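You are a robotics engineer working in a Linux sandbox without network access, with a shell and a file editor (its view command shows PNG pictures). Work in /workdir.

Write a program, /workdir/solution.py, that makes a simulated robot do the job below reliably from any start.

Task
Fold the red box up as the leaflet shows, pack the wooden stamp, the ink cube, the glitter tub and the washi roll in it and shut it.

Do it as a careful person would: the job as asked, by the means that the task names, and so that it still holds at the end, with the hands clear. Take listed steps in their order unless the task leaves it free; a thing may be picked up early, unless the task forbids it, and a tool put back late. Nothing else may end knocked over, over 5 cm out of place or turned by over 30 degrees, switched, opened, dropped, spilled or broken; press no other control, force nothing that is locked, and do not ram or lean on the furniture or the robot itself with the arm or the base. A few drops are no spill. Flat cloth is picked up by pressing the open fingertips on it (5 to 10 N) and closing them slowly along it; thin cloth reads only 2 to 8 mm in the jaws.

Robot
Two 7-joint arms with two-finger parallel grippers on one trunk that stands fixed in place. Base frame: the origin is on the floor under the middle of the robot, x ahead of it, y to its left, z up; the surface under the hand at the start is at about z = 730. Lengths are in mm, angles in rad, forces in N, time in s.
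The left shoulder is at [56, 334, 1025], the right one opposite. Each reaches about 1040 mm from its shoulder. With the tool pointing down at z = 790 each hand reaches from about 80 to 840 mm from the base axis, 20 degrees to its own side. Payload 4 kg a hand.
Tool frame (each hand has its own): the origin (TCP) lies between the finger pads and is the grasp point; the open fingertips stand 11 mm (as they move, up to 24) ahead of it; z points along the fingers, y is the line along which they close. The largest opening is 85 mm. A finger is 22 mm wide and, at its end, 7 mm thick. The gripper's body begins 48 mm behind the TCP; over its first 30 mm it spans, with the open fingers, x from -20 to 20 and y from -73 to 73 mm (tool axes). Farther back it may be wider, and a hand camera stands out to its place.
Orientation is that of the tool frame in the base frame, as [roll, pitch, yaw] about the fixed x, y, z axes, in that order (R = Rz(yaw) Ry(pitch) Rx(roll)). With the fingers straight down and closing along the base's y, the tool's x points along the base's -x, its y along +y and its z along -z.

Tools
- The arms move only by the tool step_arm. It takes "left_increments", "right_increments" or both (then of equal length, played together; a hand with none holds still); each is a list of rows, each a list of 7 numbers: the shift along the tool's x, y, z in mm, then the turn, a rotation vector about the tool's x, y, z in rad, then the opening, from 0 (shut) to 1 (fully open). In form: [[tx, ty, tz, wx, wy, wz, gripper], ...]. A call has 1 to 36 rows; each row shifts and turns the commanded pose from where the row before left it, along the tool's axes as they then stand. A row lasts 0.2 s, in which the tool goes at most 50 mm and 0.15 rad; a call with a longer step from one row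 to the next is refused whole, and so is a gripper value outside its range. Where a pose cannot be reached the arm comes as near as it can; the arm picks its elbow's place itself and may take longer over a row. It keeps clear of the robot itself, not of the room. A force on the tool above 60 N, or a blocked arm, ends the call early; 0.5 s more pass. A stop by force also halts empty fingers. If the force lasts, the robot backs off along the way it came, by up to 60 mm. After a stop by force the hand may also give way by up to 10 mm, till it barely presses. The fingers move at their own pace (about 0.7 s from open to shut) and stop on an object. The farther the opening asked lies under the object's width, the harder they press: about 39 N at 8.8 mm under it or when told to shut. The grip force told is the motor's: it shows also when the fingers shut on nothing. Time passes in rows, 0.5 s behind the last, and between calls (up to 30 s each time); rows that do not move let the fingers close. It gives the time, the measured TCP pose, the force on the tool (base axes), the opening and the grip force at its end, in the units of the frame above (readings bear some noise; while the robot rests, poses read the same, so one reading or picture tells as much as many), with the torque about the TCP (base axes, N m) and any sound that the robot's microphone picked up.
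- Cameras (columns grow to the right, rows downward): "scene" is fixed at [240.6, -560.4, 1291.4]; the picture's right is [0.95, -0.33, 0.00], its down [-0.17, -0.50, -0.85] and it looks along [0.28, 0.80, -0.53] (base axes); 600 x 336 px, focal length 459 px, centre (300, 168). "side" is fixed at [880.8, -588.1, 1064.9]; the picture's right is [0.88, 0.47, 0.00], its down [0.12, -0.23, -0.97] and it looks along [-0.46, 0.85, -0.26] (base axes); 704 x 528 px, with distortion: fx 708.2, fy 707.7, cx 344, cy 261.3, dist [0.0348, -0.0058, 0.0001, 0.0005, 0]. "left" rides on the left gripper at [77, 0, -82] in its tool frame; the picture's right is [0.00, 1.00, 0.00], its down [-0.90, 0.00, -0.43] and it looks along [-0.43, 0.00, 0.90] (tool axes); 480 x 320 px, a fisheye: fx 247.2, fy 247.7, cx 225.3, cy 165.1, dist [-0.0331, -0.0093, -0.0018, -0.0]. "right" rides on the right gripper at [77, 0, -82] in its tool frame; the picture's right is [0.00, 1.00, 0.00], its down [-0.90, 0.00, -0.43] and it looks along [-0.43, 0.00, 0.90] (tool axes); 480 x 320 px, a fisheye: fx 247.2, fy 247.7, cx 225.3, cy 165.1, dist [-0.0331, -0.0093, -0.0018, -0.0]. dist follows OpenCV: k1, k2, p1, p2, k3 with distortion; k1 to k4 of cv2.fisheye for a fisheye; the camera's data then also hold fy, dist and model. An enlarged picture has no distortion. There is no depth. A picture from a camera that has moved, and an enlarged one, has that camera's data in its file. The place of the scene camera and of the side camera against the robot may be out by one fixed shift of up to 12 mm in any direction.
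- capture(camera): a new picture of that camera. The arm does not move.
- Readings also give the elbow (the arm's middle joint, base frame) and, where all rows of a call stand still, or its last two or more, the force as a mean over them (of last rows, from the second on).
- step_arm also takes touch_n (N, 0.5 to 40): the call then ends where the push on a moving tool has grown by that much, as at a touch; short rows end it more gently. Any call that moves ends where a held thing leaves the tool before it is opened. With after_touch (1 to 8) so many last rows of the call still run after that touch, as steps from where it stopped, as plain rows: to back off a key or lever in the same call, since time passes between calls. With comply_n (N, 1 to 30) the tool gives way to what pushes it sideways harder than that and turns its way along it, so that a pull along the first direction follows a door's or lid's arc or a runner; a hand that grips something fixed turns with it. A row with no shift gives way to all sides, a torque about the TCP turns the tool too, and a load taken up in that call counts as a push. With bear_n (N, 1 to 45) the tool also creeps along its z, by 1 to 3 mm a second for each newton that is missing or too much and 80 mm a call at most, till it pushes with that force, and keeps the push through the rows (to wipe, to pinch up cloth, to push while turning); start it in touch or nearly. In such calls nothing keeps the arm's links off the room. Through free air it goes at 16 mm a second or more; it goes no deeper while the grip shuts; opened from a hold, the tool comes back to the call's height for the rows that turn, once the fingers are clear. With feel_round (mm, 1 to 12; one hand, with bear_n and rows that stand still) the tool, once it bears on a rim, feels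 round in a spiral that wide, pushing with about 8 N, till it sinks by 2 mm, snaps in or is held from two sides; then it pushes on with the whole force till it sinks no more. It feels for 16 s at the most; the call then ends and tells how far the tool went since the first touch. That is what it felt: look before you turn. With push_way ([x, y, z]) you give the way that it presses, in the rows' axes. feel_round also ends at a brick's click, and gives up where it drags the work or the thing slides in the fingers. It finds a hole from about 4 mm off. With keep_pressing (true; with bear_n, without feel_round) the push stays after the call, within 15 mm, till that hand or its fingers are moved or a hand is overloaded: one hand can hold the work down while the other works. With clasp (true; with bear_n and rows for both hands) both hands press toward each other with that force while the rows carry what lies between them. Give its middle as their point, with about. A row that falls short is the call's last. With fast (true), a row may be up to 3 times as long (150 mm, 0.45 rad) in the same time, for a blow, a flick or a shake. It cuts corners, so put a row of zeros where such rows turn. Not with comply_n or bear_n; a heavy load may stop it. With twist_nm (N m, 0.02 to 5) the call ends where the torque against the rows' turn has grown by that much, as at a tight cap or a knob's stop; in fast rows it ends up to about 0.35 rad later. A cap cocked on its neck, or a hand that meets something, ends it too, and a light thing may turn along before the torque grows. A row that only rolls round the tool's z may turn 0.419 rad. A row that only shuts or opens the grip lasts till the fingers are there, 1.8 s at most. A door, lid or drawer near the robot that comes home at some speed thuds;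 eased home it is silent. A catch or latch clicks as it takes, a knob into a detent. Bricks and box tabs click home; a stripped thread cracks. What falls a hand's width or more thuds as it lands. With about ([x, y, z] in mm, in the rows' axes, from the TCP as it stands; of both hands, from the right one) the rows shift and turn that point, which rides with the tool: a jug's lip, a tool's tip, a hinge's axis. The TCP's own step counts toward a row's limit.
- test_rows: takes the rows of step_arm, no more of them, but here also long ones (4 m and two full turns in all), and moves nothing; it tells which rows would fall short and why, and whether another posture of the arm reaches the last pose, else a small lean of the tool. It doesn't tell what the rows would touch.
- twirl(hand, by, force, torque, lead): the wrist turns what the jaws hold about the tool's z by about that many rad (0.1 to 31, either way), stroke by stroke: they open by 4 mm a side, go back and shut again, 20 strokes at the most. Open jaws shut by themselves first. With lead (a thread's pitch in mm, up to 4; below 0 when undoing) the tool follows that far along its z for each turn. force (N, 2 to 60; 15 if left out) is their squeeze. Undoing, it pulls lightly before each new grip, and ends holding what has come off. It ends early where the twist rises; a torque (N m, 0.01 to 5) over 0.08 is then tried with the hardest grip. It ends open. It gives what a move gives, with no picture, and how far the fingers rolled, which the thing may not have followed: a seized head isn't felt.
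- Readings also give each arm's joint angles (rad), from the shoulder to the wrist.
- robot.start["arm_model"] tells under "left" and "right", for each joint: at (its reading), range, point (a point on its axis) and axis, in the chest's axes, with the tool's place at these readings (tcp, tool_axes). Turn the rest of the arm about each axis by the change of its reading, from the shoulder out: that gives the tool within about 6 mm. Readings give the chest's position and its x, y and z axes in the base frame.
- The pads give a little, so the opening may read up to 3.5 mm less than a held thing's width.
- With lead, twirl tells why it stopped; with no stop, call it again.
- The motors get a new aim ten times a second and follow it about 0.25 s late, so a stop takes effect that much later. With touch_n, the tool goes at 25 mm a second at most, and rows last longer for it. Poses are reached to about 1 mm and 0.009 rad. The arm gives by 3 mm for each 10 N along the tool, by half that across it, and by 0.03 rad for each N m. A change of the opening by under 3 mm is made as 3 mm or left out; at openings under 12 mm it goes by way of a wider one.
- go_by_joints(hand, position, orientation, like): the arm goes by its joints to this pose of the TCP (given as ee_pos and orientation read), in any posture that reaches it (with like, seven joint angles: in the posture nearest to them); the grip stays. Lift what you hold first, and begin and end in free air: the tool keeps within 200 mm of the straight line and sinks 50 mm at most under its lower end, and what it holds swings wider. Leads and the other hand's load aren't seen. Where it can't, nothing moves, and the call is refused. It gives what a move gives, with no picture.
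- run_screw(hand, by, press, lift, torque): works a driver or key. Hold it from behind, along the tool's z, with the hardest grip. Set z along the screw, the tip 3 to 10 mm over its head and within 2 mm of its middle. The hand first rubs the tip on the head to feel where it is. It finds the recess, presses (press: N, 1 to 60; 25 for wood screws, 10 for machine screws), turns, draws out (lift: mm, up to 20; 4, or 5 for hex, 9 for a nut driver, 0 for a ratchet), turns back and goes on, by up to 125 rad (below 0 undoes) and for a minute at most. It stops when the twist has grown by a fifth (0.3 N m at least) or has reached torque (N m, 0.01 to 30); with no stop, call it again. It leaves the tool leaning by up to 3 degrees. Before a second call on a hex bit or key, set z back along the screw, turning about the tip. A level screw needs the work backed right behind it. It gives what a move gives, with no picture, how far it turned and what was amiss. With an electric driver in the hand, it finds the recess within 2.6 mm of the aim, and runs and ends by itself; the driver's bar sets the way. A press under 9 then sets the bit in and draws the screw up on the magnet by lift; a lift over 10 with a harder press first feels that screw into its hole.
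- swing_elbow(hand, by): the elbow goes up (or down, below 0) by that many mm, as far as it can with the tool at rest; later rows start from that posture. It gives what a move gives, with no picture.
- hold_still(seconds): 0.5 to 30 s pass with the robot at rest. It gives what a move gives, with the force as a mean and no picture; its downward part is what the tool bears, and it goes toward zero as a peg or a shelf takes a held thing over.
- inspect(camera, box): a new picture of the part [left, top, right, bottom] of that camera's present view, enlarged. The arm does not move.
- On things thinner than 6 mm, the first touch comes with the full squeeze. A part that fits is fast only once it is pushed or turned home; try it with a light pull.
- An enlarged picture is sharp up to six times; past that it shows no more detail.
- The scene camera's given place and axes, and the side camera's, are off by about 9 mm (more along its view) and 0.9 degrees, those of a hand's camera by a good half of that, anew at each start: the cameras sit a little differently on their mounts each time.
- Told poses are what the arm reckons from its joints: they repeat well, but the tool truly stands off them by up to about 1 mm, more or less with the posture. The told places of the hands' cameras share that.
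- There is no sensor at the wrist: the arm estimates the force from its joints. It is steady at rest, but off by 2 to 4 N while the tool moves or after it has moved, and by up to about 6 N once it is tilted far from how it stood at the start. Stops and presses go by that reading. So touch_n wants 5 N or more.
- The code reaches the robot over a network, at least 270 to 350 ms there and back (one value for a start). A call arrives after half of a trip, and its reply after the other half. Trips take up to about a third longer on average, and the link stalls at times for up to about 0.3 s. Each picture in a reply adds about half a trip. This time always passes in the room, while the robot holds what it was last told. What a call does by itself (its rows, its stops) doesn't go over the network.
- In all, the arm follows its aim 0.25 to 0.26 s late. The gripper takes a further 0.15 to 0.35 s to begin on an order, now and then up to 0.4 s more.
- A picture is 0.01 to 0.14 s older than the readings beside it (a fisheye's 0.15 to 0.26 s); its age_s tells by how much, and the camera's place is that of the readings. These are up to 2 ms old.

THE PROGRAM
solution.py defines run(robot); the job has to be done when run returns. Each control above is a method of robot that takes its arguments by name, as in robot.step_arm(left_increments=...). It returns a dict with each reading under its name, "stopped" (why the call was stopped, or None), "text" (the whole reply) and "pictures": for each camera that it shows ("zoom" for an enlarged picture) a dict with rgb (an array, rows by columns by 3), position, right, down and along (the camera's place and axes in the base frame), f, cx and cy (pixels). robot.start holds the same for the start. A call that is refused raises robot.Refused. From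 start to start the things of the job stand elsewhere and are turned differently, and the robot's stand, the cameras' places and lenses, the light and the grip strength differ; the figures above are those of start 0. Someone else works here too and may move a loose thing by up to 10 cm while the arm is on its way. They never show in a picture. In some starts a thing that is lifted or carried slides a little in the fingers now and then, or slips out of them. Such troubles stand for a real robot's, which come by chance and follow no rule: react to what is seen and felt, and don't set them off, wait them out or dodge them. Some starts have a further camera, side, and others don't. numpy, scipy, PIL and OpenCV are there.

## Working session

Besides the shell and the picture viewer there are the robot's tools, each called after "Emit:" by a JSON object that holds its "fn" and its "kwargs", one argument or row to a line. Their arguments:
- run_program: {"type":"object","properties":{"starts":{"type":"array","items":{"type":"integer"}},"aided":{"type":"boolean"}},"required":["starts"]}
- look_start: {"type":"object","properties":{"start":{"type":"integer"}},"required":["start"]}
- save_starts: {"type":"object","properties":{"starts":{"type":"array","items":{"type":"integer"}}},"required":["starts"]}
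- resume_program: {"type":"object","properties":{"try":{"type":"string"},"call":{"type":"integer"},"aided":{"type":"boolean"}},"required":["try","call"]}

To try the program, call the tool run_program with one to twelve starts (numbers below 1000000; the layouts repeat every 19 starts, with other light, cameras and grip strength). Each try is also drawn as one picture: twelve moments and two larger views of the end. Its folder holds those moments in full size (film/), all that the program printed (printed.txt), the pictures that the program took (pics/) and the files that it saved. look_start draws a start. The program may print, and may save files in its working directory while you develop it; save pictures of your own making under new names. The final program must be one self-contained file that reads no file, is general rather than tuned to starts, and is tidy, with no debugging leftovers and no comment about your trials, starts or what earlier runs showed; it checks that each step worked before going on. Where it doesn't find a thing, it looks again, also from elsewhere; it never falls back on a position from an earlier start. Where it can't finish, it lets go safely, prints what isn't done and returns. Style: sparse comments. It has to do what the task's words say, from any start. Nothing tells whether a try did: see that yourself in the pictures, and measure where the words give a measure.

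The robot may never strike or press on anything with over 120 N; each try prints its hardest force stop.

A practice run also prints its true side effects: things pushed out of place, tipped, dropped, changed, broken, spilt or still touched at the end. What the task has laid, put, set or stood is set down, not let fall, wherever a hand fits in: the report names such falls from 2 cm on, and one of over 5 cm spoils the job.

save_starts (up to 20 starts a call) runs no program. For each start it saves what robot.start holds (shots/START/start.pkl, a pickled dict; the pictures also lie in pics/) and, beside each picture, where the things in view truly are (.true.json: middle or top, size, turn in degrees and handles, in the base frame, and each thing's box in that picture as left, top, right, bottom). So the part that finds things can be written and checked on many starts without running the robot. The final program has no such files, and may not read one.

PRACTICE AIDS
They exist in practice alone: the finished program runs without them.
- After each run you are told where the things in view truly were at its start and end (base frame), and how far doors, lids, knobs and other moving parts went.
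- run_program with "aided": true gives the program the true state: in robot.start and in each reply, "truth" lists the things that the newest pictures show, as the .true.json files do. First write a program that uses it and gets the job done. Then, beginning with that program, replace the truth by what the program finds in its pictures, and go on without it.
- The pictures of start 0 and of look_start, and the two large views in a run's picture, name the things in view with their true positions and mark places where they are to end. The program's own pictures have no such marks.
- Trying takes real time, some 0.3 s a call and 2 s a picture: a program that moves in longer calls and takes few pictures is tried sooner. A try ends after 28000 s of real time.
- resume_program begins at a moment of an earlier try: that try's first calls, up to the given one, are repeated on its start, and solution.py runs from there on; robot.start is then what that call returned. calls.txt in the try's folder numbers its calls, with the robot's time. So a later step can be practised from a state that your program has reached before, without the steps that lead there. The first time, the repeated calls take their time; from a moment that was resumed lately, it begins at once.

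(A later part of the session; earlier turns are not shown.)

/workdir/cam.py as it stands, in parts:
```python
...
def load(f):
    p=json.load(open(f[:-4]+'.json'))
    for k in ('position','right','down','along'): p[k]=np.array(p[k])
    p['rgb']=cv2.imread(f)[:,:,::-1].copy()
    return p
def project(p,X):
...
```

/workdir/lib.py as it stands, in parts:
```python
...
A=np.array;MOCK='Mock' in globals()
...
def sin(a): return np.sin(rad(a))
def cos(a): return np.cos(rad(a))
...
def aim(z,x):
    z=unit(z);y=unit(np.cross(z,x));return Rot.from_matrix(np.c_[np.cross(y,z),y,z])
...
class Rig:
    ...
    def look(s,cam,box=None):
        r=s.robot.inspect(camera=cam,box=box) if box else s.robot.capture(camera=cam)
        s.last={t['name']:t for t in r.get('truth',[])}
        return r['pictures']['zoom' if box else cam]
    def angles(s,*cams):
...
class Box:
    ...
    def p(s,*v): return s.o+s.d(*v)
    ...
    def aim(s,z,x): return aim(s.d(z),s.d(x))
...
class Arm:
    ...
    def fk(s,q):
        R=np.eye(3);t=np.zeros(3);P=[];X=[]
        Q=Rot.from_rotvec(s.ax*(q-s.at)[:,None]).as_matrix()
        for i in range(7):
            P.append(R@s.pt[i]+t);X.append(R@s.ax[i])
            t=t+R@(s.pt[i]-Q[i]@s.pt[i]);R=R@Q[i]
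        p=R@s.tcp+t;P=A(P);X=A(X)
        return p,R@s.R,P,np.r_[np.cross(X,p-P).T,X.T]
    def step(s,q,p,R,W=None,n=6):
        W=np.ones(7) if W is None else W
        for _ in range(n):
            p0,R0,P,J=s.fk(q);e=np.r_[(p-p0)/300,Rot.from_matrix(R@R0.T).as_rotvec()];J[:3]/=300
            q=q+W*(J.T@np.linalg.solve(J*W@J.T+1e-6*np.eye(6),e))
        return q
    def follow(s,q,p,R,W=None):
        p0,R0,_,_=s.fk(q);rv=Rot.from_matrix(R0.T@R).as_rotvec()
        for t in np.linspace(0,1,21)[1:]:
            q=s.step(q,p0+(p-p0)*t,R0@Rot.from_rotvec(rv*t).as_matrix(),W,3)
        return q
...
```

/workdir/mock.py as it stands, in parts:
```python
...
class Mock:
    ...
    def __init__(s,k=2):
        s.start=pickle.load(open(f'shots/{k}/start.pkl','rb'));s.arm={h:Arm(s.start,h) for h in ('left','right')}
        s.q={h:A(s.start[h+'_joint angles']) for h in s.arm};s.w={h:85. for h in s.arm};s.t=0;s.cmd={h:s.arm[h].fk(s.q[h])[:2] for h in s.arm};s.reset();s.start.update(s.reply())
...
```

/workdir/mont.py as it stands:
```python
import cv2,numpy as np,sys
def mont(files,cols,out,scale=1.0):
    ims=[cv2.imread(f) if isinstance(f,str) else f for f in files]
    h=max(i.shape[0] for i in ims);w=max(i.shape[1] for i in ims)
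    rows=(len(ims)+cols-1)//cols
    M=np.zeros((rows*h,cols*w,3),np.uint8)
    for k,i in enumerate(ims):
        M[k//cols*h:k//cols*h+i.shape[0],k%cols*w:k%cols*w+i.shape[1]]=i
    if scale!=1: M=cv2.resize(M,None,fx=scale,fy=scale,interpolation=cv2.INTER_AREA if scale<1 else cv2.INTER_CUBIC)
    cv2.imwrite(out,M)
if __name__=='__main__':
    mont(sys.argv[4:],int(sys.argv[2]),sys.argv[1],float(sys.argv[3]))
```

Emit:
{"fn": "resume_program", "kwargs": {
  "try": "029_start2",
  "call": 136,
  "aided": true
}}

```text
start 2: the program ran to its end; ended at 575 s after 147 calls; force stops 0; side effects: none; picture: runs/035_start2/film.png
truly, at the start (base frame, mm): red box middle [473.0, 32.0, 732.0], turned 177.0 degrees; wooden stamp middle [677.0, -115.0, 740.0], turned 57.0 degrees; red box inside top [473.0, 30.0, 733.0], turned 177.0 degrees; ink cube middle [658.0, 8.0, 739.0], turned -166.0 degrees; glitter tub middle [653.0, 254.0, 741.0], turned 74.0 degrees; washi roll middle [725.0, 47.0, 740.0], turned 58.0 degrees; red box left lid wing middle [558.0, -162.0, 731.0], turned to 0.0 degrees (shut 90.0, open 0.0); red box lid middle [463.0, -154.0, 731.0], turned to 0.1 degrees (shut 90.0, open 0.0); red box lid flap middle [459.0, -240.0, 731.0], turned to -0.0 degrees (shut 90.0, open 0.0); red box back wall middle [468.0, -64.0, 732.0], turned to -0.1 degrees (shut 90.0, open 0.0); red box left back ear middle [573.0, -69.0, 732.0], turned to -0.0 degrees (shut 90.0, open 0.0); red box right lid wing middle [368.0, -153.0, 731.0], turned to 0.0 degrees (shut 90.0, open 0.0); red box inner wall middle [480.0, 182.0, 732.0], turned to 0.0 degrees (shut 90.0, open 0.0); red box wall top middle [479.0, 155.0, 732.0], turned to 0.0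 degrees (shut 90.0, open 0.0); red box front wall middle [477.0, 127.0, 732.0], turned to -0.0 degrees (shut 90.0, open 0.0); red box right back ear middle [363.0, -58.0, 732.0], turned to -0.0 degrees (shut 90.0, open 0.0)
truly, at the end (base frame, mm): red box middle [474.0, -32.0, 732.0], turned -180.0 degrees; wooden stamp middle [677.0, -115.0, 740.0], turned 57.0 degrees; red box inside top [474.0, -34.0, 733.0], turned -180.0 degrees; ink cube middle [658.0, 8.0, 739.0], turned -166.0 degrees; glitter tub middle [653.0, 254.0, 741.0], turned 74.0 degrees; washi roll middle [725.0, 47.0, 740.0], turned 58.0 degrees; red box wall top middle [474.0, 37.0, 780.0], turned to 88.6 degrees (shut 90.0, open 0.0); red box front wall middle [474.0, 40.0, 756.0], turned to 89.4 degrees (shut 90.0, open 0.0); red box inner wall middle [474.0, 33.0, 756.0], turned to 90.5 degrees (shut 90.0, open 0.0); red box lid flap middle [474.0, 28.0, 759.0], turned to 86.5 degrees (shut 90.0, open 0.0); red box right front ear middle [421.0, 36.0, 756.0], turned to 89.6 degrees (shut 90.0, open 0.0); red box left front ear middle [526.0, 37.0, 756.0], turned to 89.6 degrees (shut 90.0, open 0.0); red box lid middle [474.0, -39.0, 779.0], turned to 93.1 degrees (shut 90.0, open 0.0); red box right lid wing middle [397.0, -36.0, 761.0], turned to 91.7 degrees (shut 90.0, open 0.0); red box left lid wing middle [550.0, -36.0, 761.0], turned to 92.6 degrees (shut 90.0, open 0.0); red box right side middle [392.0, -32.0, 756.0], turned to 89.4 degrees (shut 90.0, open 0.0)
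truly, parts that move: red box left lid wing turns from 90 (shut) to 0 (open) degrees: 0 at the start, 0 to 155.8 on the way, 92.6 at the end; red box lid turns from 90 (shut) to 0 (open) degrees: 0.1 at the start, -0 to 93.1 on the way, 93.1 at the end; red box lid flap turns from 90 (shut) to 0 (open) degrees: -0 at the start, -0 to 121.3 on the way, 86.5 at the end; red box back wall turns from 90 (shut) to 0 (open) degrees: -0.1 at the start, -0.1 to 90.5 on the way, 87.4 at the end; red box left back ear turns from 90 (shut) to 0 (open) degrees: -0 at the start, -0 to 90.1 on the way, 89.3 at the end; red box right lid wing turns from 90 (shut) to 0 (open) degrees: 0 at the start, 0 to 154.3 on the way, 91.7 at the end; red box inner wall turns from 90 (shut) to 0 (open) degrees: 0 at the start, 0 to 90.5 on the way, 90.5 at the end; red box wall top turns from 90 (shut) to 0 (open) degrees: 0 at the start, 0 to 88.9 on the way, 88.6 at the end

   at30 7.9 -14,1,-1
pry t=407 l: p=3,166,5 e=-4,3,21 F=2,-4,26 r: p=-92,215,32 e=-2,0,1 F=-5,-1,1
   box 472 -51 777 180.0 39 Lw=84
over t=413 l: p=3,166,5 e=-4,3,21 F=2,-3,26 r: p=-63,215,14 e=-1,-0,2 F=-2,-2,5
   box 472 -51 777 180.0 39 Lw=155
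   box 472 -51 777 180.0 39 Lw=93
   box 472 -51 777 180.0 39
   pre 8.1 -0,11,4 at -0.9 z 0.6
   at30 8.6 -0,11,-0
pry t=440 l: p=1,165,5 e=-4,3,21 F=1,-3,26 r: p=-0,267,39 e=-0,5,7 F=1,6,16
   box 472 -51 777 180.0 39 flap=77
over t=446 l: p=1,165,5 e=-4,3,21 F=2,-3,26 r: p=-0,245,25 e=-0,0,0 F=-2,1,1
   box 472 -51 777 180.0 39 flap=121
   box 472 -51 777 180.0 39 flap=71
   box 472 -51 777 180.0 39 Lfe=90
   box 472 -33 731 180.0 0
   box 472 -33 731 180.0 0
brace t=489 l: p=-1,-76,49 e=-1,1,10 F=3,-2,21 w=52.4 r: p=1,332,120 e=1,-0,-0 F=-1,-3,-2
   box 472 -33 731 180.0 0
wall t=497 l: p=-1,-76,49 e=-1,1,10 F=2,-2,21 w=52.4 r: p=0,81,35 e=0,1,-0 F=-0,-1,-2
   box 472 -33 732 180.0 1 BW=88
lid48 t=501 l: p=-2,-76,49 e=-2,1,10 F=2,-3,20 w=52.4 r: p=0,24,101 e=0,0,-1 F=-2,-0,0
   box 473 -34 732 180.0 0 lid=44 BW=90
span t=506 l: p=-2,-76,49 e=-2,2,10 F=2,-2,19 w=51.9 r: p=1,50,78 e=1,0,-1 F=-2,-3,1 w=85.1
   box 473 -34 732 180.0 0 lid=50
lid61 t=508 l: p=-2,-76,49 e=-2,2,10 F=2,-1,20 w=52.4 r: p=1,42,66 e=1,1,-0 F=-2,-1,3 w=85.1
   box 473 -34 731 180.0 0 lid=61
  ! stopped in row 5 (left hand): the held thing left the tool; the commanded pose is now the measured one
off t=512 l: p=-1,-96,62 e=-1,-0,1 F=-0,1,0 w=49.5 r: p=0,41,67 e=0,-0,0 F=-1,-2,1 w=85.1
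   box 473 -32 731 180.0 0
lid68 t=514 l: p=-0,-96,62 e=-0,-0,1 F=-0,1,0 w=49.5 r: p=-0,36,58 e=-0,-0,-0 F=-1,-3,2 w=85.1
   box 473 -31 731 180.0 0 lid=67
tuck t=519 l: p=-0,-69,53 e=-0,-0,0 F=0,-2,0 w=49.5 r: p=-0,37,59 e=-0,0,1 F=-1,-1,2 w=85.1
   box 474 -31 731 180.0 0 flap=102
lid77 t=522 l: p=-0,-69,53 e=-0,0,-0 F=-1,-1,-0 w=49.5 r: p=-1,37,47 e=-1,0,1 F=-2,-3,3 w=85.1
   box 474 -32 731 -180.0 0 flap=104 lid=77
lid81 t=525 l: p=0,-111,68 e=0,-0,1 F=-0,1,-0 w=49.5 r: p=-1,37,41 e=-1,0,0 F=-0,-4,1 w=85.1
   box 474 -32 731 -180.0 0 lid=83 BW=87 flap=93
free t=529 l: p=-0,-111,68 e=-0,0,0 F=-1,0,-0 w=49.5 r: p=0,59,106 e=0,0,0 F=-2,-3,-2 w=85.1
   box 474 -32 731 -180.0 0
press t=535 l: p=-0,-181,120 e=-0,-0,0 F=-1,0,-1 w=49.5 r: p=-0,-44,50 e=-0,0,0 F=-2,-2,2
   box 474 -32 732 -180.0 0 lid=93 flap=87 BW=88
lift t=548 l: p=-0,-181,120 e=-0,-0,0 F=-0,0,-1 w=49.5 r: p=-0,-44,70 e=-0,0,0 F=-1,-2,-1
   box 474 -32 732 -180.0 0
   box 474 -32 732 -180.0 0
```

```bash
cd /workdir && cp solution.py v/sol035.py && python3 mont.py v/m.png 3 1 $(ls runs/035_start2/pics/*_zoom.png | tail -1) $(ls runs/035_start2/pics/*_left.png | tail -1) $(ls runs/035_start2/film/* | tail -1)
```

```text
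(no output)
```

View /workdir/v/m.png

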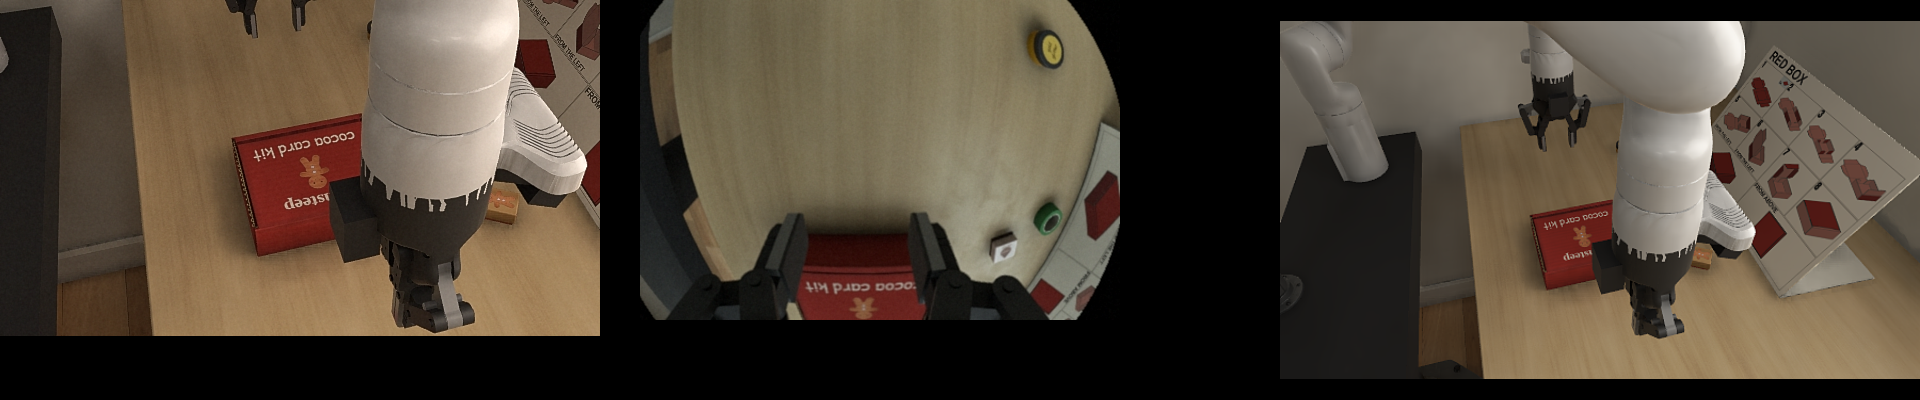

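```bash
cd /workdir && cat cam.py; ls shots/0 shots/0/pics; python3 - <<'E'
import json,glob,pickle,numpy as np
for k in range(19):
    T={}
    for f in glob.glob(f'shots/{k}/pics/*.true.json'):
        d=json.load(open(f))
        d=d if isinstance(d,list) else d.get('things',d)
        for t in d: T[t['name']]=t
    s=pickle.load(open(f'shots/{k}/start.pkl','rb'))
    b=T['red box']
    print(k,[round(v) for v in b['centre']],round(b['yaw']),*[n[:3]+str([round(v) for v in T[n]['centre']]).replace(' ','') if n in T else n[:3]+'?' for n in ('wooden stamp','ink cube','glitter tub','washi roll')],'L',np.round(s['left_ee_pos']).astype(int),'R',np.round(s['right_ee_pos']).astype(int),[n for n in T if not n.startswith('red box') and n not in ('wooden stamp','ink cube','glitter tub','washi roll')], 'side' in s['pictures'])
print({k:(v if k!='rgb' else v.shape) for k,v in s['pictures']['left'].items()});print({k:(v if k!='rgb' else v.shape) for k,v in s['pictures']['scene'].items()})
E
```

```text
import json,cv2,numpy as np
def load(f):
    p=json.load(open(f[:-4]+'.json'))
    for k in ('position','right','down','along'): p[k]=np.array(p[k])
    p['rgb']=cv2.imread(f)[:,:,::-1].copy()
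    return p
def project(p,X):
    d=np.asarray(X,float)-p['position']
    x,y,z=d@p['right'],d@p['down'],d@p['along']
    m=p.get('model');k=p.get('dist')
    if m=='fisheye':
        r=np.hypot(x,y)+1e-9;th=np.arctan2(r,z);t=th*(1+k[0]*th**2+k[1]*th**4+k[2]*th**6+k[3]*th**8)
        u,v=t*x/r,t*y/r
    else:
        u,v=x/z,y/z
        if k is not None:
            r2=u*u+v*v;s=1+k[0]*r2+k[1]*r2**2+k[4]*r2**3
            u,v=u*s+2*k[2]*u*v+k[3]*(r2+2*u*u),v*s+k[2]*(r2+2*v*v)+2*k[3]*u*v
    return np.stack([p['cx']+p['f']*u,p['cy']+p.get('fy',p['f'])*v],-1)
def ortho(p,c,yaw,xr,yr,z,s=3):
    xs=np.arange(xr[0],xr[1],1/s);ys=np.arange(yr[1],yr[0],-1/s)
    X,Y=np.meshgrid(xs,ys);a=np.radians(yaw)
    W=np.stack([c[0]+X*np.cos(a)-Y*np.sin(a),c[1]+X*np.sin(a)+Y*np.cos(a),0*X+z],-1)
    uv=project(p,W).astype(np.float32)-0.5
    return cv2.remap(p['rgb'],uv[...,0],uv[...,1],cv2.INTER_CUBIC)
shots/0:
pics
start.pkl

shots/0/pics:
000_left.json
000_left.png
000_left.true.json
000_right.json
000_right.png
000_right.true.json
000_scene.json
000_scene.png
000_scene.true.json
000_side.json
000_side.png
000_side.true.json
0 [486, 173, 731] 177 woo[658,-48,740] ink[593,-132,739] gli[643,343,741] was[588,46,743] L [ 497  382 1056] R [ 454  -74 1058] [] True
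1 [526, 109, 731] 159 woo[758,-82,740] ink[700,-169,739] gli[648,305,741] was[765,139,740] L [569 371 964] R [ 532 -111  994] [] True
2 [473, 32, 732] 177 woo[677,-115,740] ink[658,8,739] gli[653,254,741] was[725,47,740] L [ 470  271 1066] R [ 510 -189 1042] [] True
3 [402, 80, 732] -170 woo[661,13,740] ink[583,225,739] gli[700,273,741] was[671,126,740] L [ 474  410 1035] R [ 454  -70 1064] [] True
4 [531, -52, 732] -147 woo[723,15,740] ink[563,200,739] gli[549,436,741] was[669,266,740] L [ 500  322 1007] R [ 535  -94 1005] [] True
5 [518, 168, 731] 144 woo[641,-62,740] ink[730,20,739] gli[731,115,741] was[772,246,740] L [495 384 982] R [535 -96 984] [] True
6 [402, 251, 731] 143 woo[579,233,742] ink[547,14,739] gli[669,224,741] was[578,97,740] L [ 434  453 1072] R [ 492 -528  989] [] True
7 [435, 34, 731] -156 woo[639,171,740] ink[674,-20,739] gli[583,362,741] was[593,261,740] L [ 485  336 1004] R [ 529 -126  994] [] True
8 [452, 47, 731] -146 woo[612,58,743] ink[654,192,739] gli[700,11,741] was[578,351,740] L [ 496  384 1028] R [ 535  -95 1008] [] True
9 [400, -18, 732] 26 woo[634,-118,740] ink[662,179,739] gli[553,283,741] was[507,183,740] L [ 480  256 1049] R [ 517 -167  970] ['box leaflet'] True
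10 [444, 190, 731] 154 woo[635,19,740] ink[643,189,739] gli[647,335,741] was[556,383,740] L [ 400  368 1021] R [ 458  -44 1004] [] True
11 [487, 1, 731] -149 woo[621,-169,743] ink[694,205,739] gli[579,205,741] was[609,276,740] L [518 353 998] R [ 530 -120  971] [] True
12 [405, 77, 732] -169 woo[599,-55,740] ink[657,175,739] gli[626,253,741] was[629,62,740] L [ 443  315 1058] R [ 373  -48 1040] [] True
13 [481, 5, 731] 174 woo[637,-191,740] ink[667,17,739] gli[490,350,741] was[577,228,740] L [ 470  273 1006] R [ 516 -171 1010] [] True
14 [360, 112, 732] -21 woo[591,-1,740] ink[513,-111,739] gli[646,260,741] was[615,164,740] L [ 474  357 1068] R [ 454  -79 1058] [] True
15 [435, 199, 731] -176 woo[641,85,740] ink[635,160,739] gli[504,353,744] was[591,356,740] L [ 426  422 1071] R [376  13 987] [] True
16 [404, -9, 732] -148 woo[660,-217,740] ink[570,104,739] gli[454,322,741] was[649,-30,740] L [ 481  254 1007] R [ 488 -240  991] [] True
17 [371, -25, 732] 14 woo[661,47,740] ink[584,74,739] gli[585,345,741] was[534,186,740] L [569 414 979] R [ 514 -177 1000] ['box leaflet'] True
18 [470, 216, 731] 143 woo[482,-174,740] ink[599,-106,739] gli[634,24,741] was[551,-9,740] L [ 424  177 1061] R [ 560 -260  970] [] True
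{'position': array([ 347.8,  177.7, 1142.4]), 'right': array([-1.2e-03,  1.0e+00, -3.0e-04]), 'down': array([0.9028, 0.0012, 0.4302]), 'along': array([ 4.302e-01,  3.000e-04, -9.028e-01]), 'f': 247.2, 'cx': 225.3, 'cy': 165.1, 'fy': 247.7, 'dist': array([-0.0331, -0.0093, -0.0018, -0.    ]), 'model': 'fisheye', 'age_s': 0.22, 'rgb': (320, 480, 3)}
{'position': array([ 121.9, -364.1, 1477.5]), 'right': array([ 0.7652, -0.6438,  0.    ]), 'down': array([-0.4868, -0.5785, -0.6545]), 'along': array([ 0.4214,  0.5008, -0.7561]), 'f': 440.3, 'cx': 300.0, 'cy': 168.0, 'age_s': 0.04, 'rgb': (336, 600, 3)}
```

```bash
cd /workdir && cat > v/o.py <<'E'
import sys;sys.path.insert(0,'.')
from cam import *
def top(p,s=.42,z=731):
    xs=np.arange(950,100,-1/s);ys=np.arange(620,-480,-1/s)
    Y,X=np.meshgrid(ys,xs);W=np.stack([X,Y,0*X+z],-1)
    uv=project(p,W).astype(np.float32)-.5;im=cv2.remap(p['rgb'],uv[...,0],uv[...,1],cv2.INTER_LINEAR)
    d=W-p['position'];c=(d@p['along'])/np.linalg.norm(d,axis=-1);im[c<.45]=0
    return im
T=[]
for k in range(19):
    a=top(load(f'shots/{k}/pics/000_scene.png'));l=top(load(f'shots/{k}/pics/000_left.png'));r=top(load(f'shots/{k}/pics/000_right.png'))
    m=a.max(-1)<12;a[m]=np.maximum(l,r)[m]
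    a=np.ascontiguousarray(np.clip(a*(130/np.median(a[a>10])),0,255).astype(np.uint8))
    P=lambda x,y:(int((620-y)*.42),int((950-x)*.42))
    cv2.rectangle(a,P(455+160,140),P(455-160,-345),(0,0,255),1)
    for x in (200,300,700,800): cv2.putText(a,str(x),P(x,615),0,.35,(255,255,0))
    cv2.putText(a,str(k),(420,20),0,.7,(255,255,255),2);T.append(a)
T.append(T[0]*0)
cv2.imwrite('v/m.png',np.vstack([np.hstack(T[i:i+4]) for i in range(0,20,4)])[:,:,::-1])
E
python3 v/o.py
```

```text
(no output)
```

View /workdir/v/m.png

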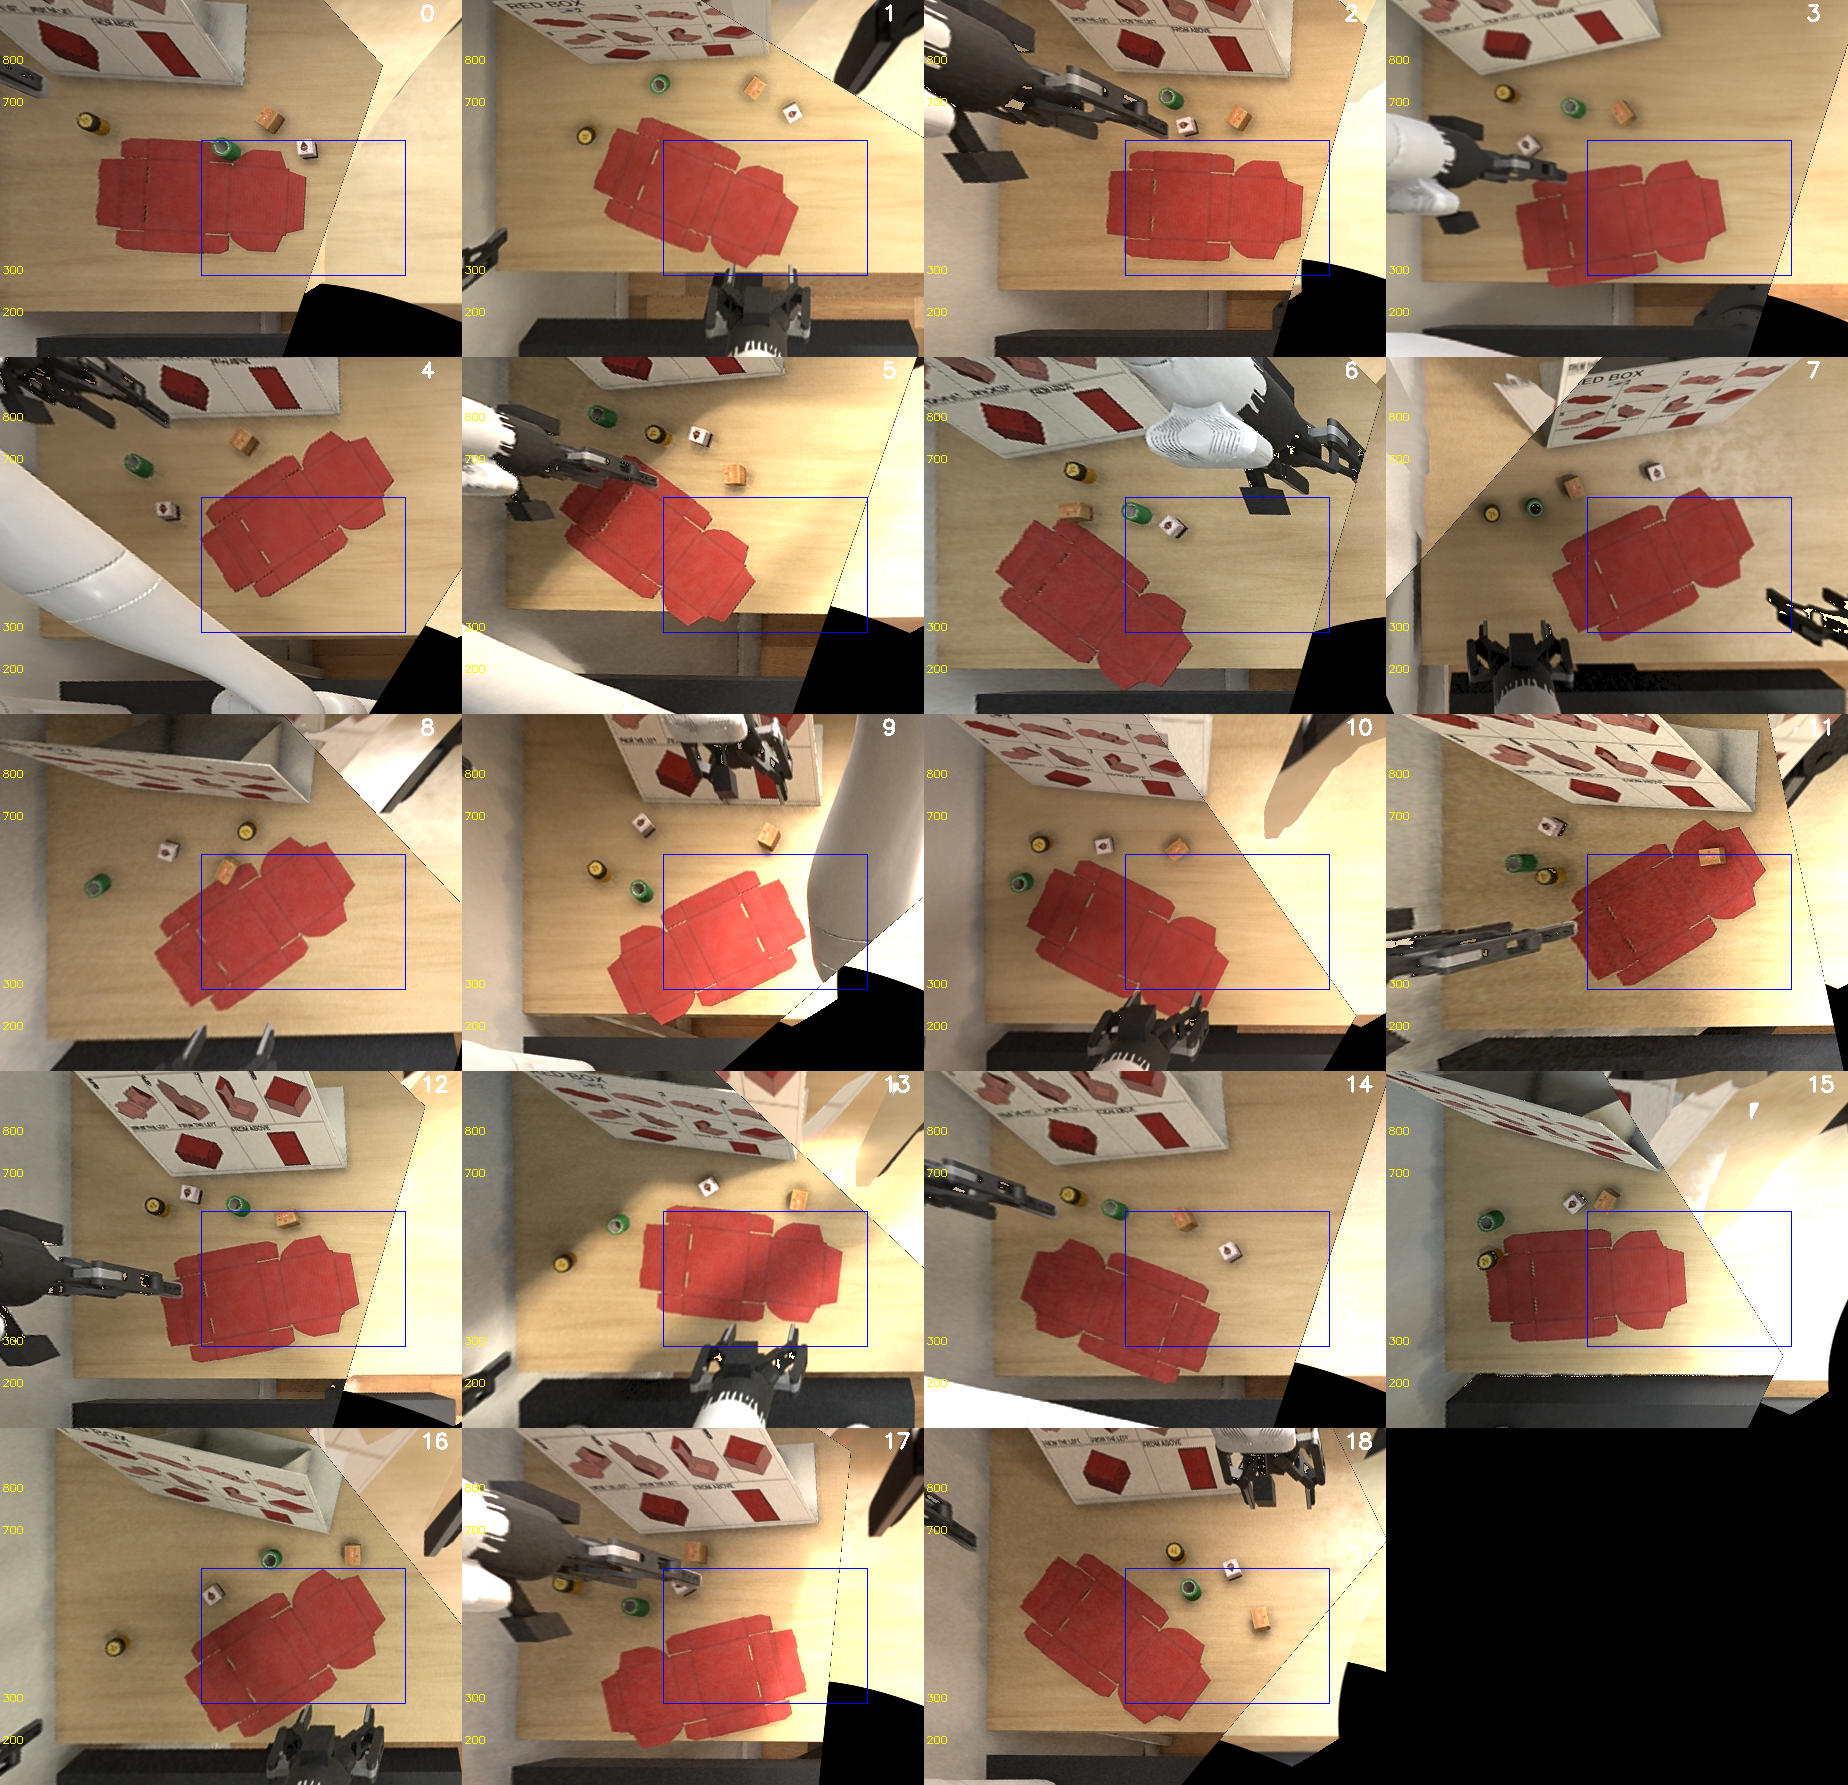

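```bash
cd /workdir && cat > v/p.py <<'E'
import sys;sys.path.insert(0,'.')
from mock import *
from lib import aim
r=Mock();np.set_printoptions(precision=2,suppress=True)
print(r.arm['left'].lim.T,r.arm['right'].lim.T)
def sol(h,p,c,like):
    R=aim([0,0,-1],[np.cos(np.radians(c)),np.sin(np.radians(c)),0]).as_matrix();a=r.arm[h];q=a.follow(A(like,float),A(p,float),R)
    for _ in range(40):
        n=np.linalg.svd(a.fk(q)[3])[2][-1];q=a.step(q+n*(n@(A(like)-q))*.5,A(p,float),R,n=2)
    return q,a.fk(q)[2][3]
def path(h,q,pts):
    a=r.arm[h]
    for p,c in pts:
        R=aim([0,0,-1],[np.cos(np.radians(c)),np.sin(np.radians(c)),0]).as_matrix();q=a.follow(q,A(p,float),R);f=a.fk(q)
        print('  ',h,p,c,q,f[2][3].round(),'err %.1f'%np.linalg.norm(f[0]-p))
for like in ([0,.5,0,1.5,0,1.1,2.4],[0.2,.5,-.2,1.5,0,1.1,2.4]):
  q,e=sol('left',[450,280,950],225,like);print(q,e.round())
  for t in ([750,250,760],[550,430,760],[650,100,760],[460,-40,760]): path('left',q,[(t,200)])
q,e=sol('right',[450,-280,950],225,[0,.5,0,1.5,0,1.1,2.4]);print(q,e.round())
for t in ([760,-80,760],[650,200,760],[600,-450,760],[400,-450,760],[460,-40,760]): path('right',q,[(t,200)])
import json,glob
for k in (0,5,9,14):
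    T={t['name']:t for f in glob.glob(f'shots/{k}/pics/*.true.json') for t in (lambda d:d if isinstance(d,list) else d['things'])(json.load(open(f)))}
    print(k,[(n[:3] if n[:3]!='red' else n[4:],T[n].get('size')) for n in ('red box','red box lid','red box lid flap','wooden stamp','ink cube','glitter tub','washi roll') if n in T])
print(T['wooden stamp'],T.get('box leaflet'))
E
python3 v/p.py
```

```text
[[-3.05 -2.2  -3.05  0.03 -3.05 -2.04 -3.05]
 [ 3.05  2.2   3.05  2.53  3.05  2.04  3.05]] [[-3.05 -2.2  -3.05  0.03 -3.05 -2.04 -3.05]
 [ 3.05  2.2   3.05  2.53  3.05  2.04  3.05]]
[ 0.1   0.31 -0.03  1.82  0.01  1.01  2.22] [ 187.  322. 1426.]
   left [750, 250, 760] 200 [ 0.09  1.23 -0.09  0.66  0.09  1.26  2.65] [ 455.  300. 1166.] err 0.0
   left [550, 430, 760] 200 [-0.26  0.81 -0.09  1.66  0.11  0.68  2.91] [ 353.  414. 1314.] err 0.0
   left [650, 100, 760] 200 [ 0.32  1.06 -0.11  1.07  0.11  1.02  2.36] [ 409.  219. 1232.] err 0.0
   left [460, -40, 760] 200 [ 0.67  0.89 -0.13  1.48  0.14  0.78  1.94] [ 318.  132. 1291.] err 0.0
[ 0.08  0.31 -0.05  1.82  0.02  1.01  2.21] [ 187.  325. 1426.]
   left [750, 250, 760] 200 [ 0.08  1.23 -0.11  0.66  0.11  1.26  2.64] [ 455.  302. 1166.] err 0.0
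   left [550, 430, 760] 200 [-0.27  0.81 -0.11  1.66  0.13  0.68  2.89] [ 353.  418. 1314.] err 0.0
   left [650, 100, 760] 200 [ 0.31  1.06 -0.13  1.07  0.13  1.03  2.35] [ 410.  222. 1232.] err 0.0
   left [460, -40, 760] 200 [ 0.66  0.89 -0.14  1.48  0.16  0.79  1.93] [ 320.  134. 1291.] err 0.0
[-0.16  0.33 -0.37  1.81  0.14  1.02  3.66] [ 193. -358. 1423.]
   right [760, -80, 760] 200 [ 0.28  1.24 -0.19  0.62  0.18  1.29  3.09] [ 444. -224. 1161.] err 46.3
   right [650, 200, 760] 200 [ 0.8   1.86 -0.18 -0.81  0.18  2.08  2.85] [344. -43. 907.] err 116.9
   right [600, -450, 760] 200 [-0.31  0.9  -0.16  1.44  0.17  0.81  3.58] [ 372. -436. 1286.] err 0.0
   right [400, -450, 760] 200 [-0.43  0.64 -0.13  2.14  0.21  0.37  3.63] [ 285. -441. 1362.] err 0.0
   right [460, -40, 760] 200 [ 0.52  0.81 -0.17  1.68  0.2   0.67  2.7 ] [ 327. -184. 1315.] err 0.0
0 [('box', [163.0, 143.0, 3.0]), ('box lid', None), ('box lid flap', None), ('woo', [36.0, 46.0, 21.0]), ('ink', [34.0, 34.0, 19.0]), ('gli', [40.0, 40.0, 22.0]), ('was', [42.0, 42.0, 20.0])]
5 [('box', [163.0, 143.0, 3.0]), ('box lid', None), ('box lid flap', None), ('woo', [36.0, 46.0, 21.0]), ('ink', [34.0, 34.0, 19.0]), ('gli', [40.0, 40.0, 22.0]), ('was', [42.0, 42.0, 20.0])]
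9 [('box', [163.0, 143.0, 3.0]), ('woo', [36.0, 46.0, 21.0]), ('ink', [34.0, 34.0, 19.0]), ('gli', [40.0, 40.0, 22.0]), ('was', [42.0, 42.0, 20.0])]
14 [('box', [163.0, 143.0, 3.0]), ('box lid', None), ('box lid flap', None), ('woo', [36.0, 46.0, 21.0]), ('ink', [34.0, 34.0, 19.0]), ('gli', [40.0, 40.0, 22.0]), ('was', [42.0, 42.0, 20.0])]
{'name': 'wooden stamp', 'centre': [591.0, -1.0, 740.0], 'size': [36.0, 46.0, 21.0], 'yaw': -62.0, 'tilt': 0, 'foot_top_z': [730.0, 751.0], 'box': [52, 152, 75, 179]} None
```

```bash
cd /workdir && cat > v/c.py <<'E'
import sys;sys.path.insert(0,'.')
from cam import *
rows=[]
for n in ('wooden stamp','ink cube','glitter tub','washi roll'):
    row=[]
    for k in range(19):
        best=None
        for c in ('left','right'):
            d=json.load(open(f'shots/{k}/pics/000_{c}.true.json'));d=d if isinstance(d,list) else d['things']
            for t in d:
                if t['name']==n:
                    b=t['box'];a=(b[2]-b[0])*(b[3]-b[1])
                    if best is None or a>best[0]: best=(a,c,b)
        if best is None: row.append(np.zeros((180,180,3),np.uint8));continue
        im=cv2.imread(f'shots/{k}/pics/000_{best[1]}.png');b=best[2]
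        row.append(cv2.resize(cv2.getRectSubPix(im,(50,50),((b[0]+b[2])/2,(b[1]+b[3])/2)),(180,180),interpolation=cv2.INTER_CUBIC))
    row.append(row[0]*0);rows+=[np.hstack(row[:10]),np.hstack(row[10:])]
cv2.imwrite('v/m.png',np.vstack(rows))
E
python3 v/c.py
```

```text
Traceback (most recent call last):
  File "/workdir/v/c.py", line 12, in <module>
    b=t['box'];a=(b[2]-b[0])*(b[3]-b[1])
      ~^^^^^^^
KeyError: 'box'
```

View /workdir/v/m.png

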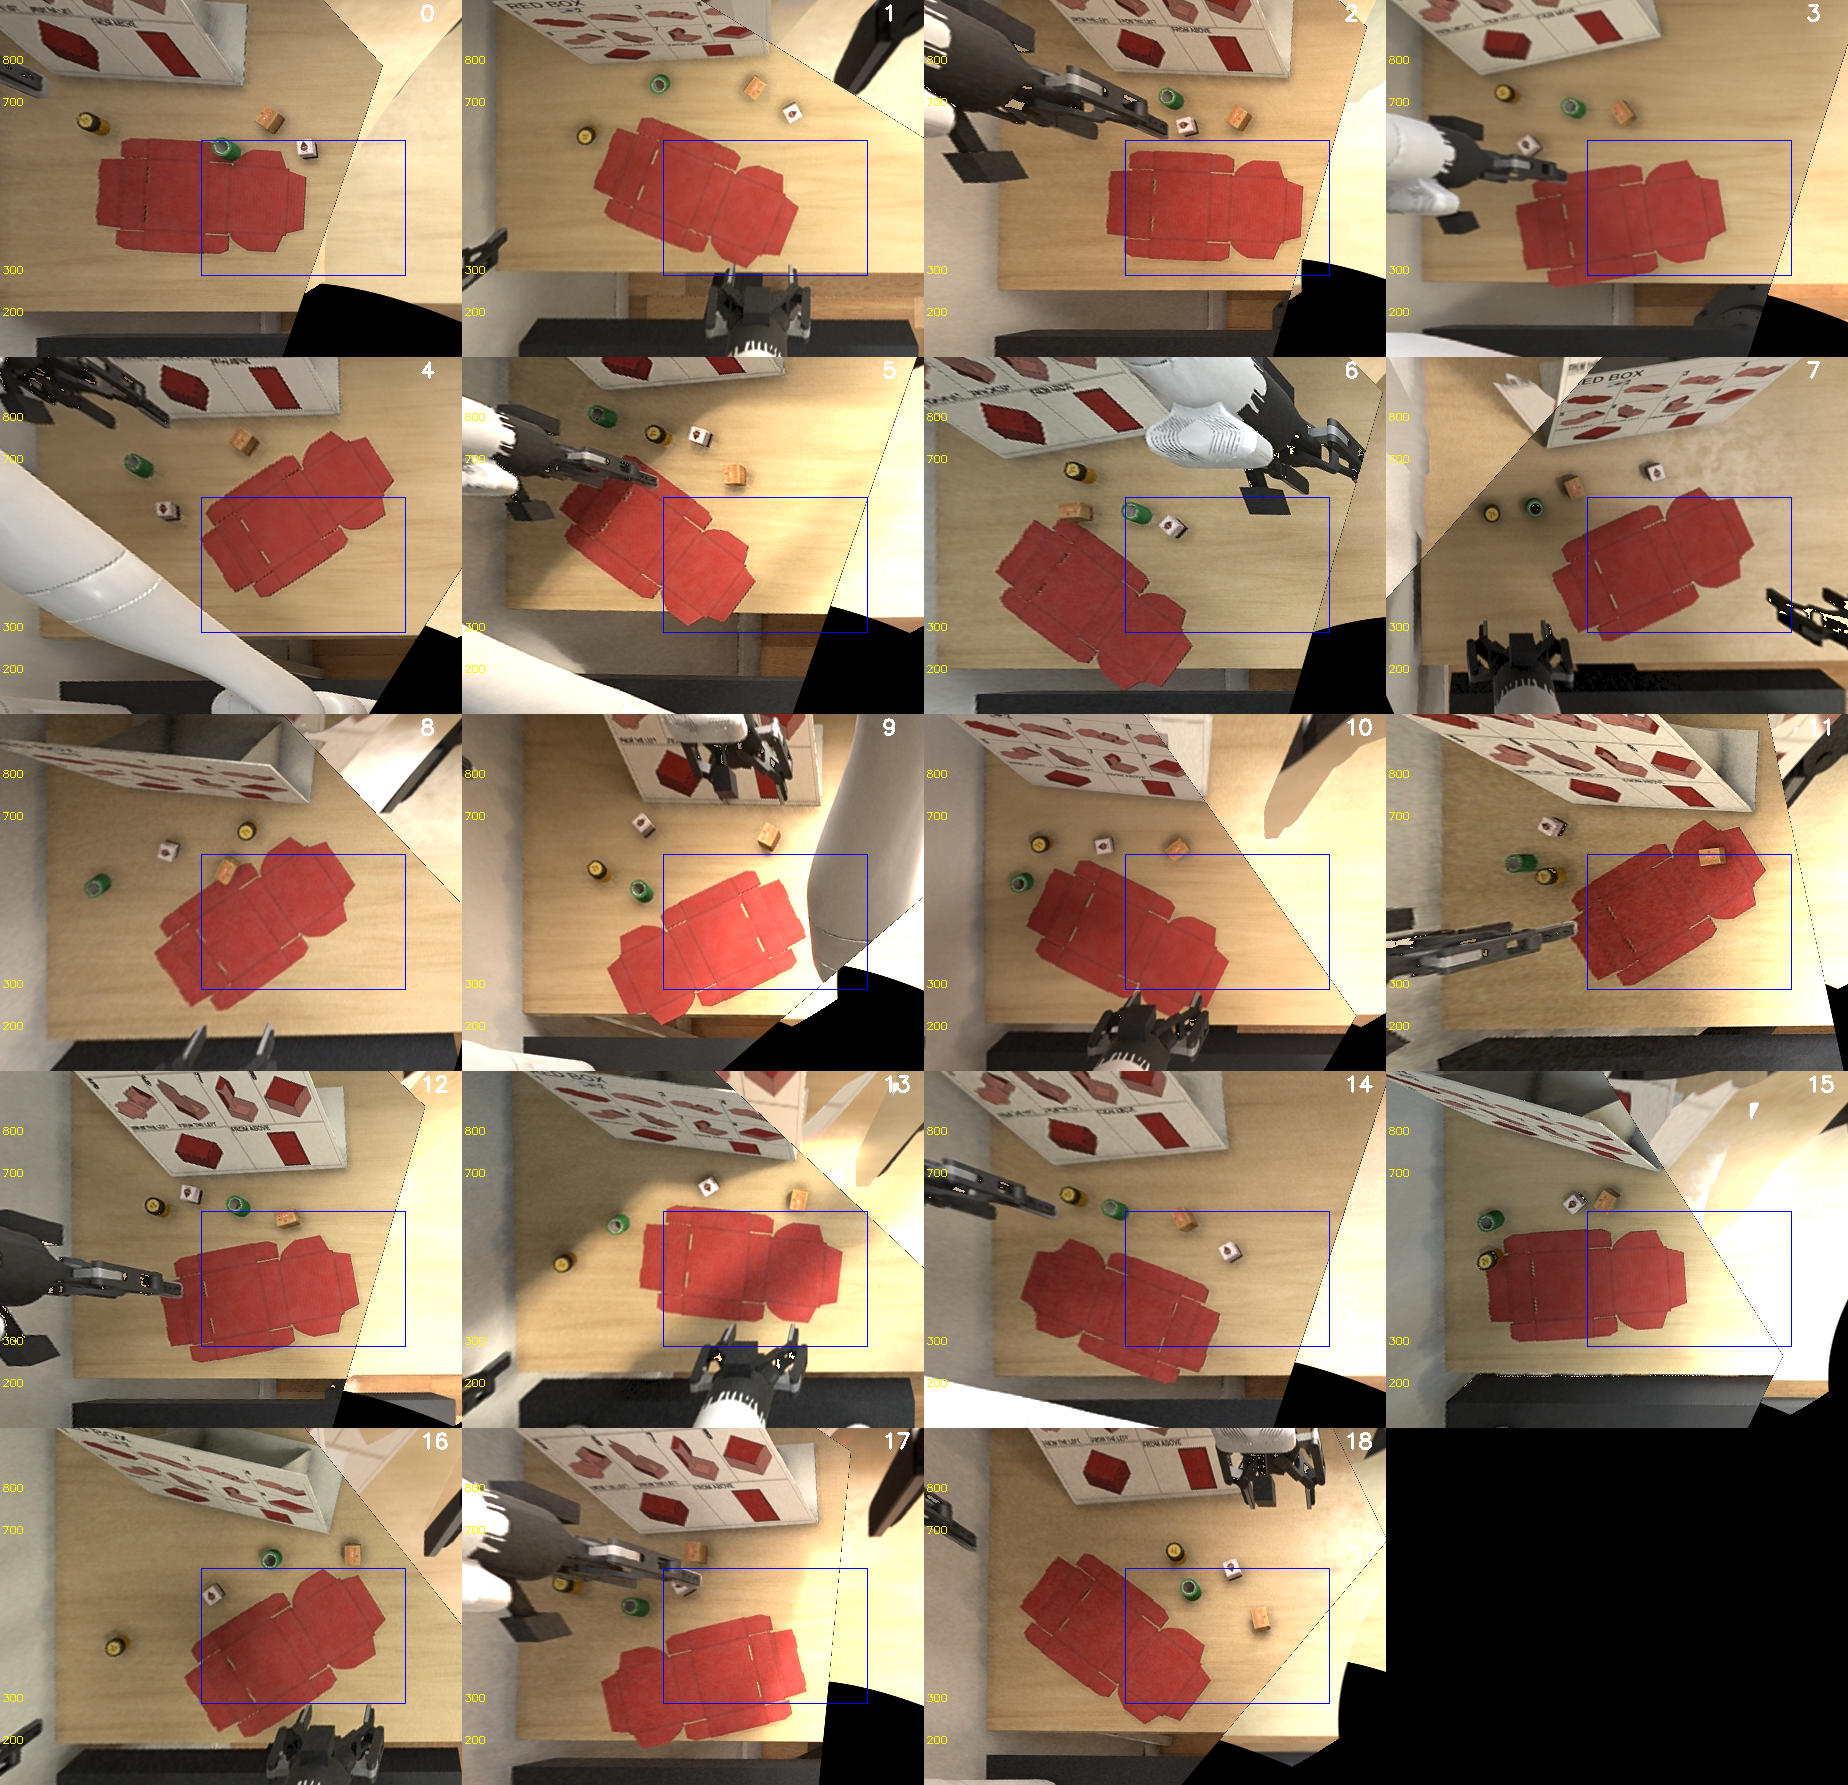

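```bash
cd /workdir && sed -i "s/if t\['name'\]==n:/if t['name']==n and 'box' in t:/; s/(180,180/(140,140/g" v/c.py && python3 v/c.py && echo ok
```

```text
ok
```

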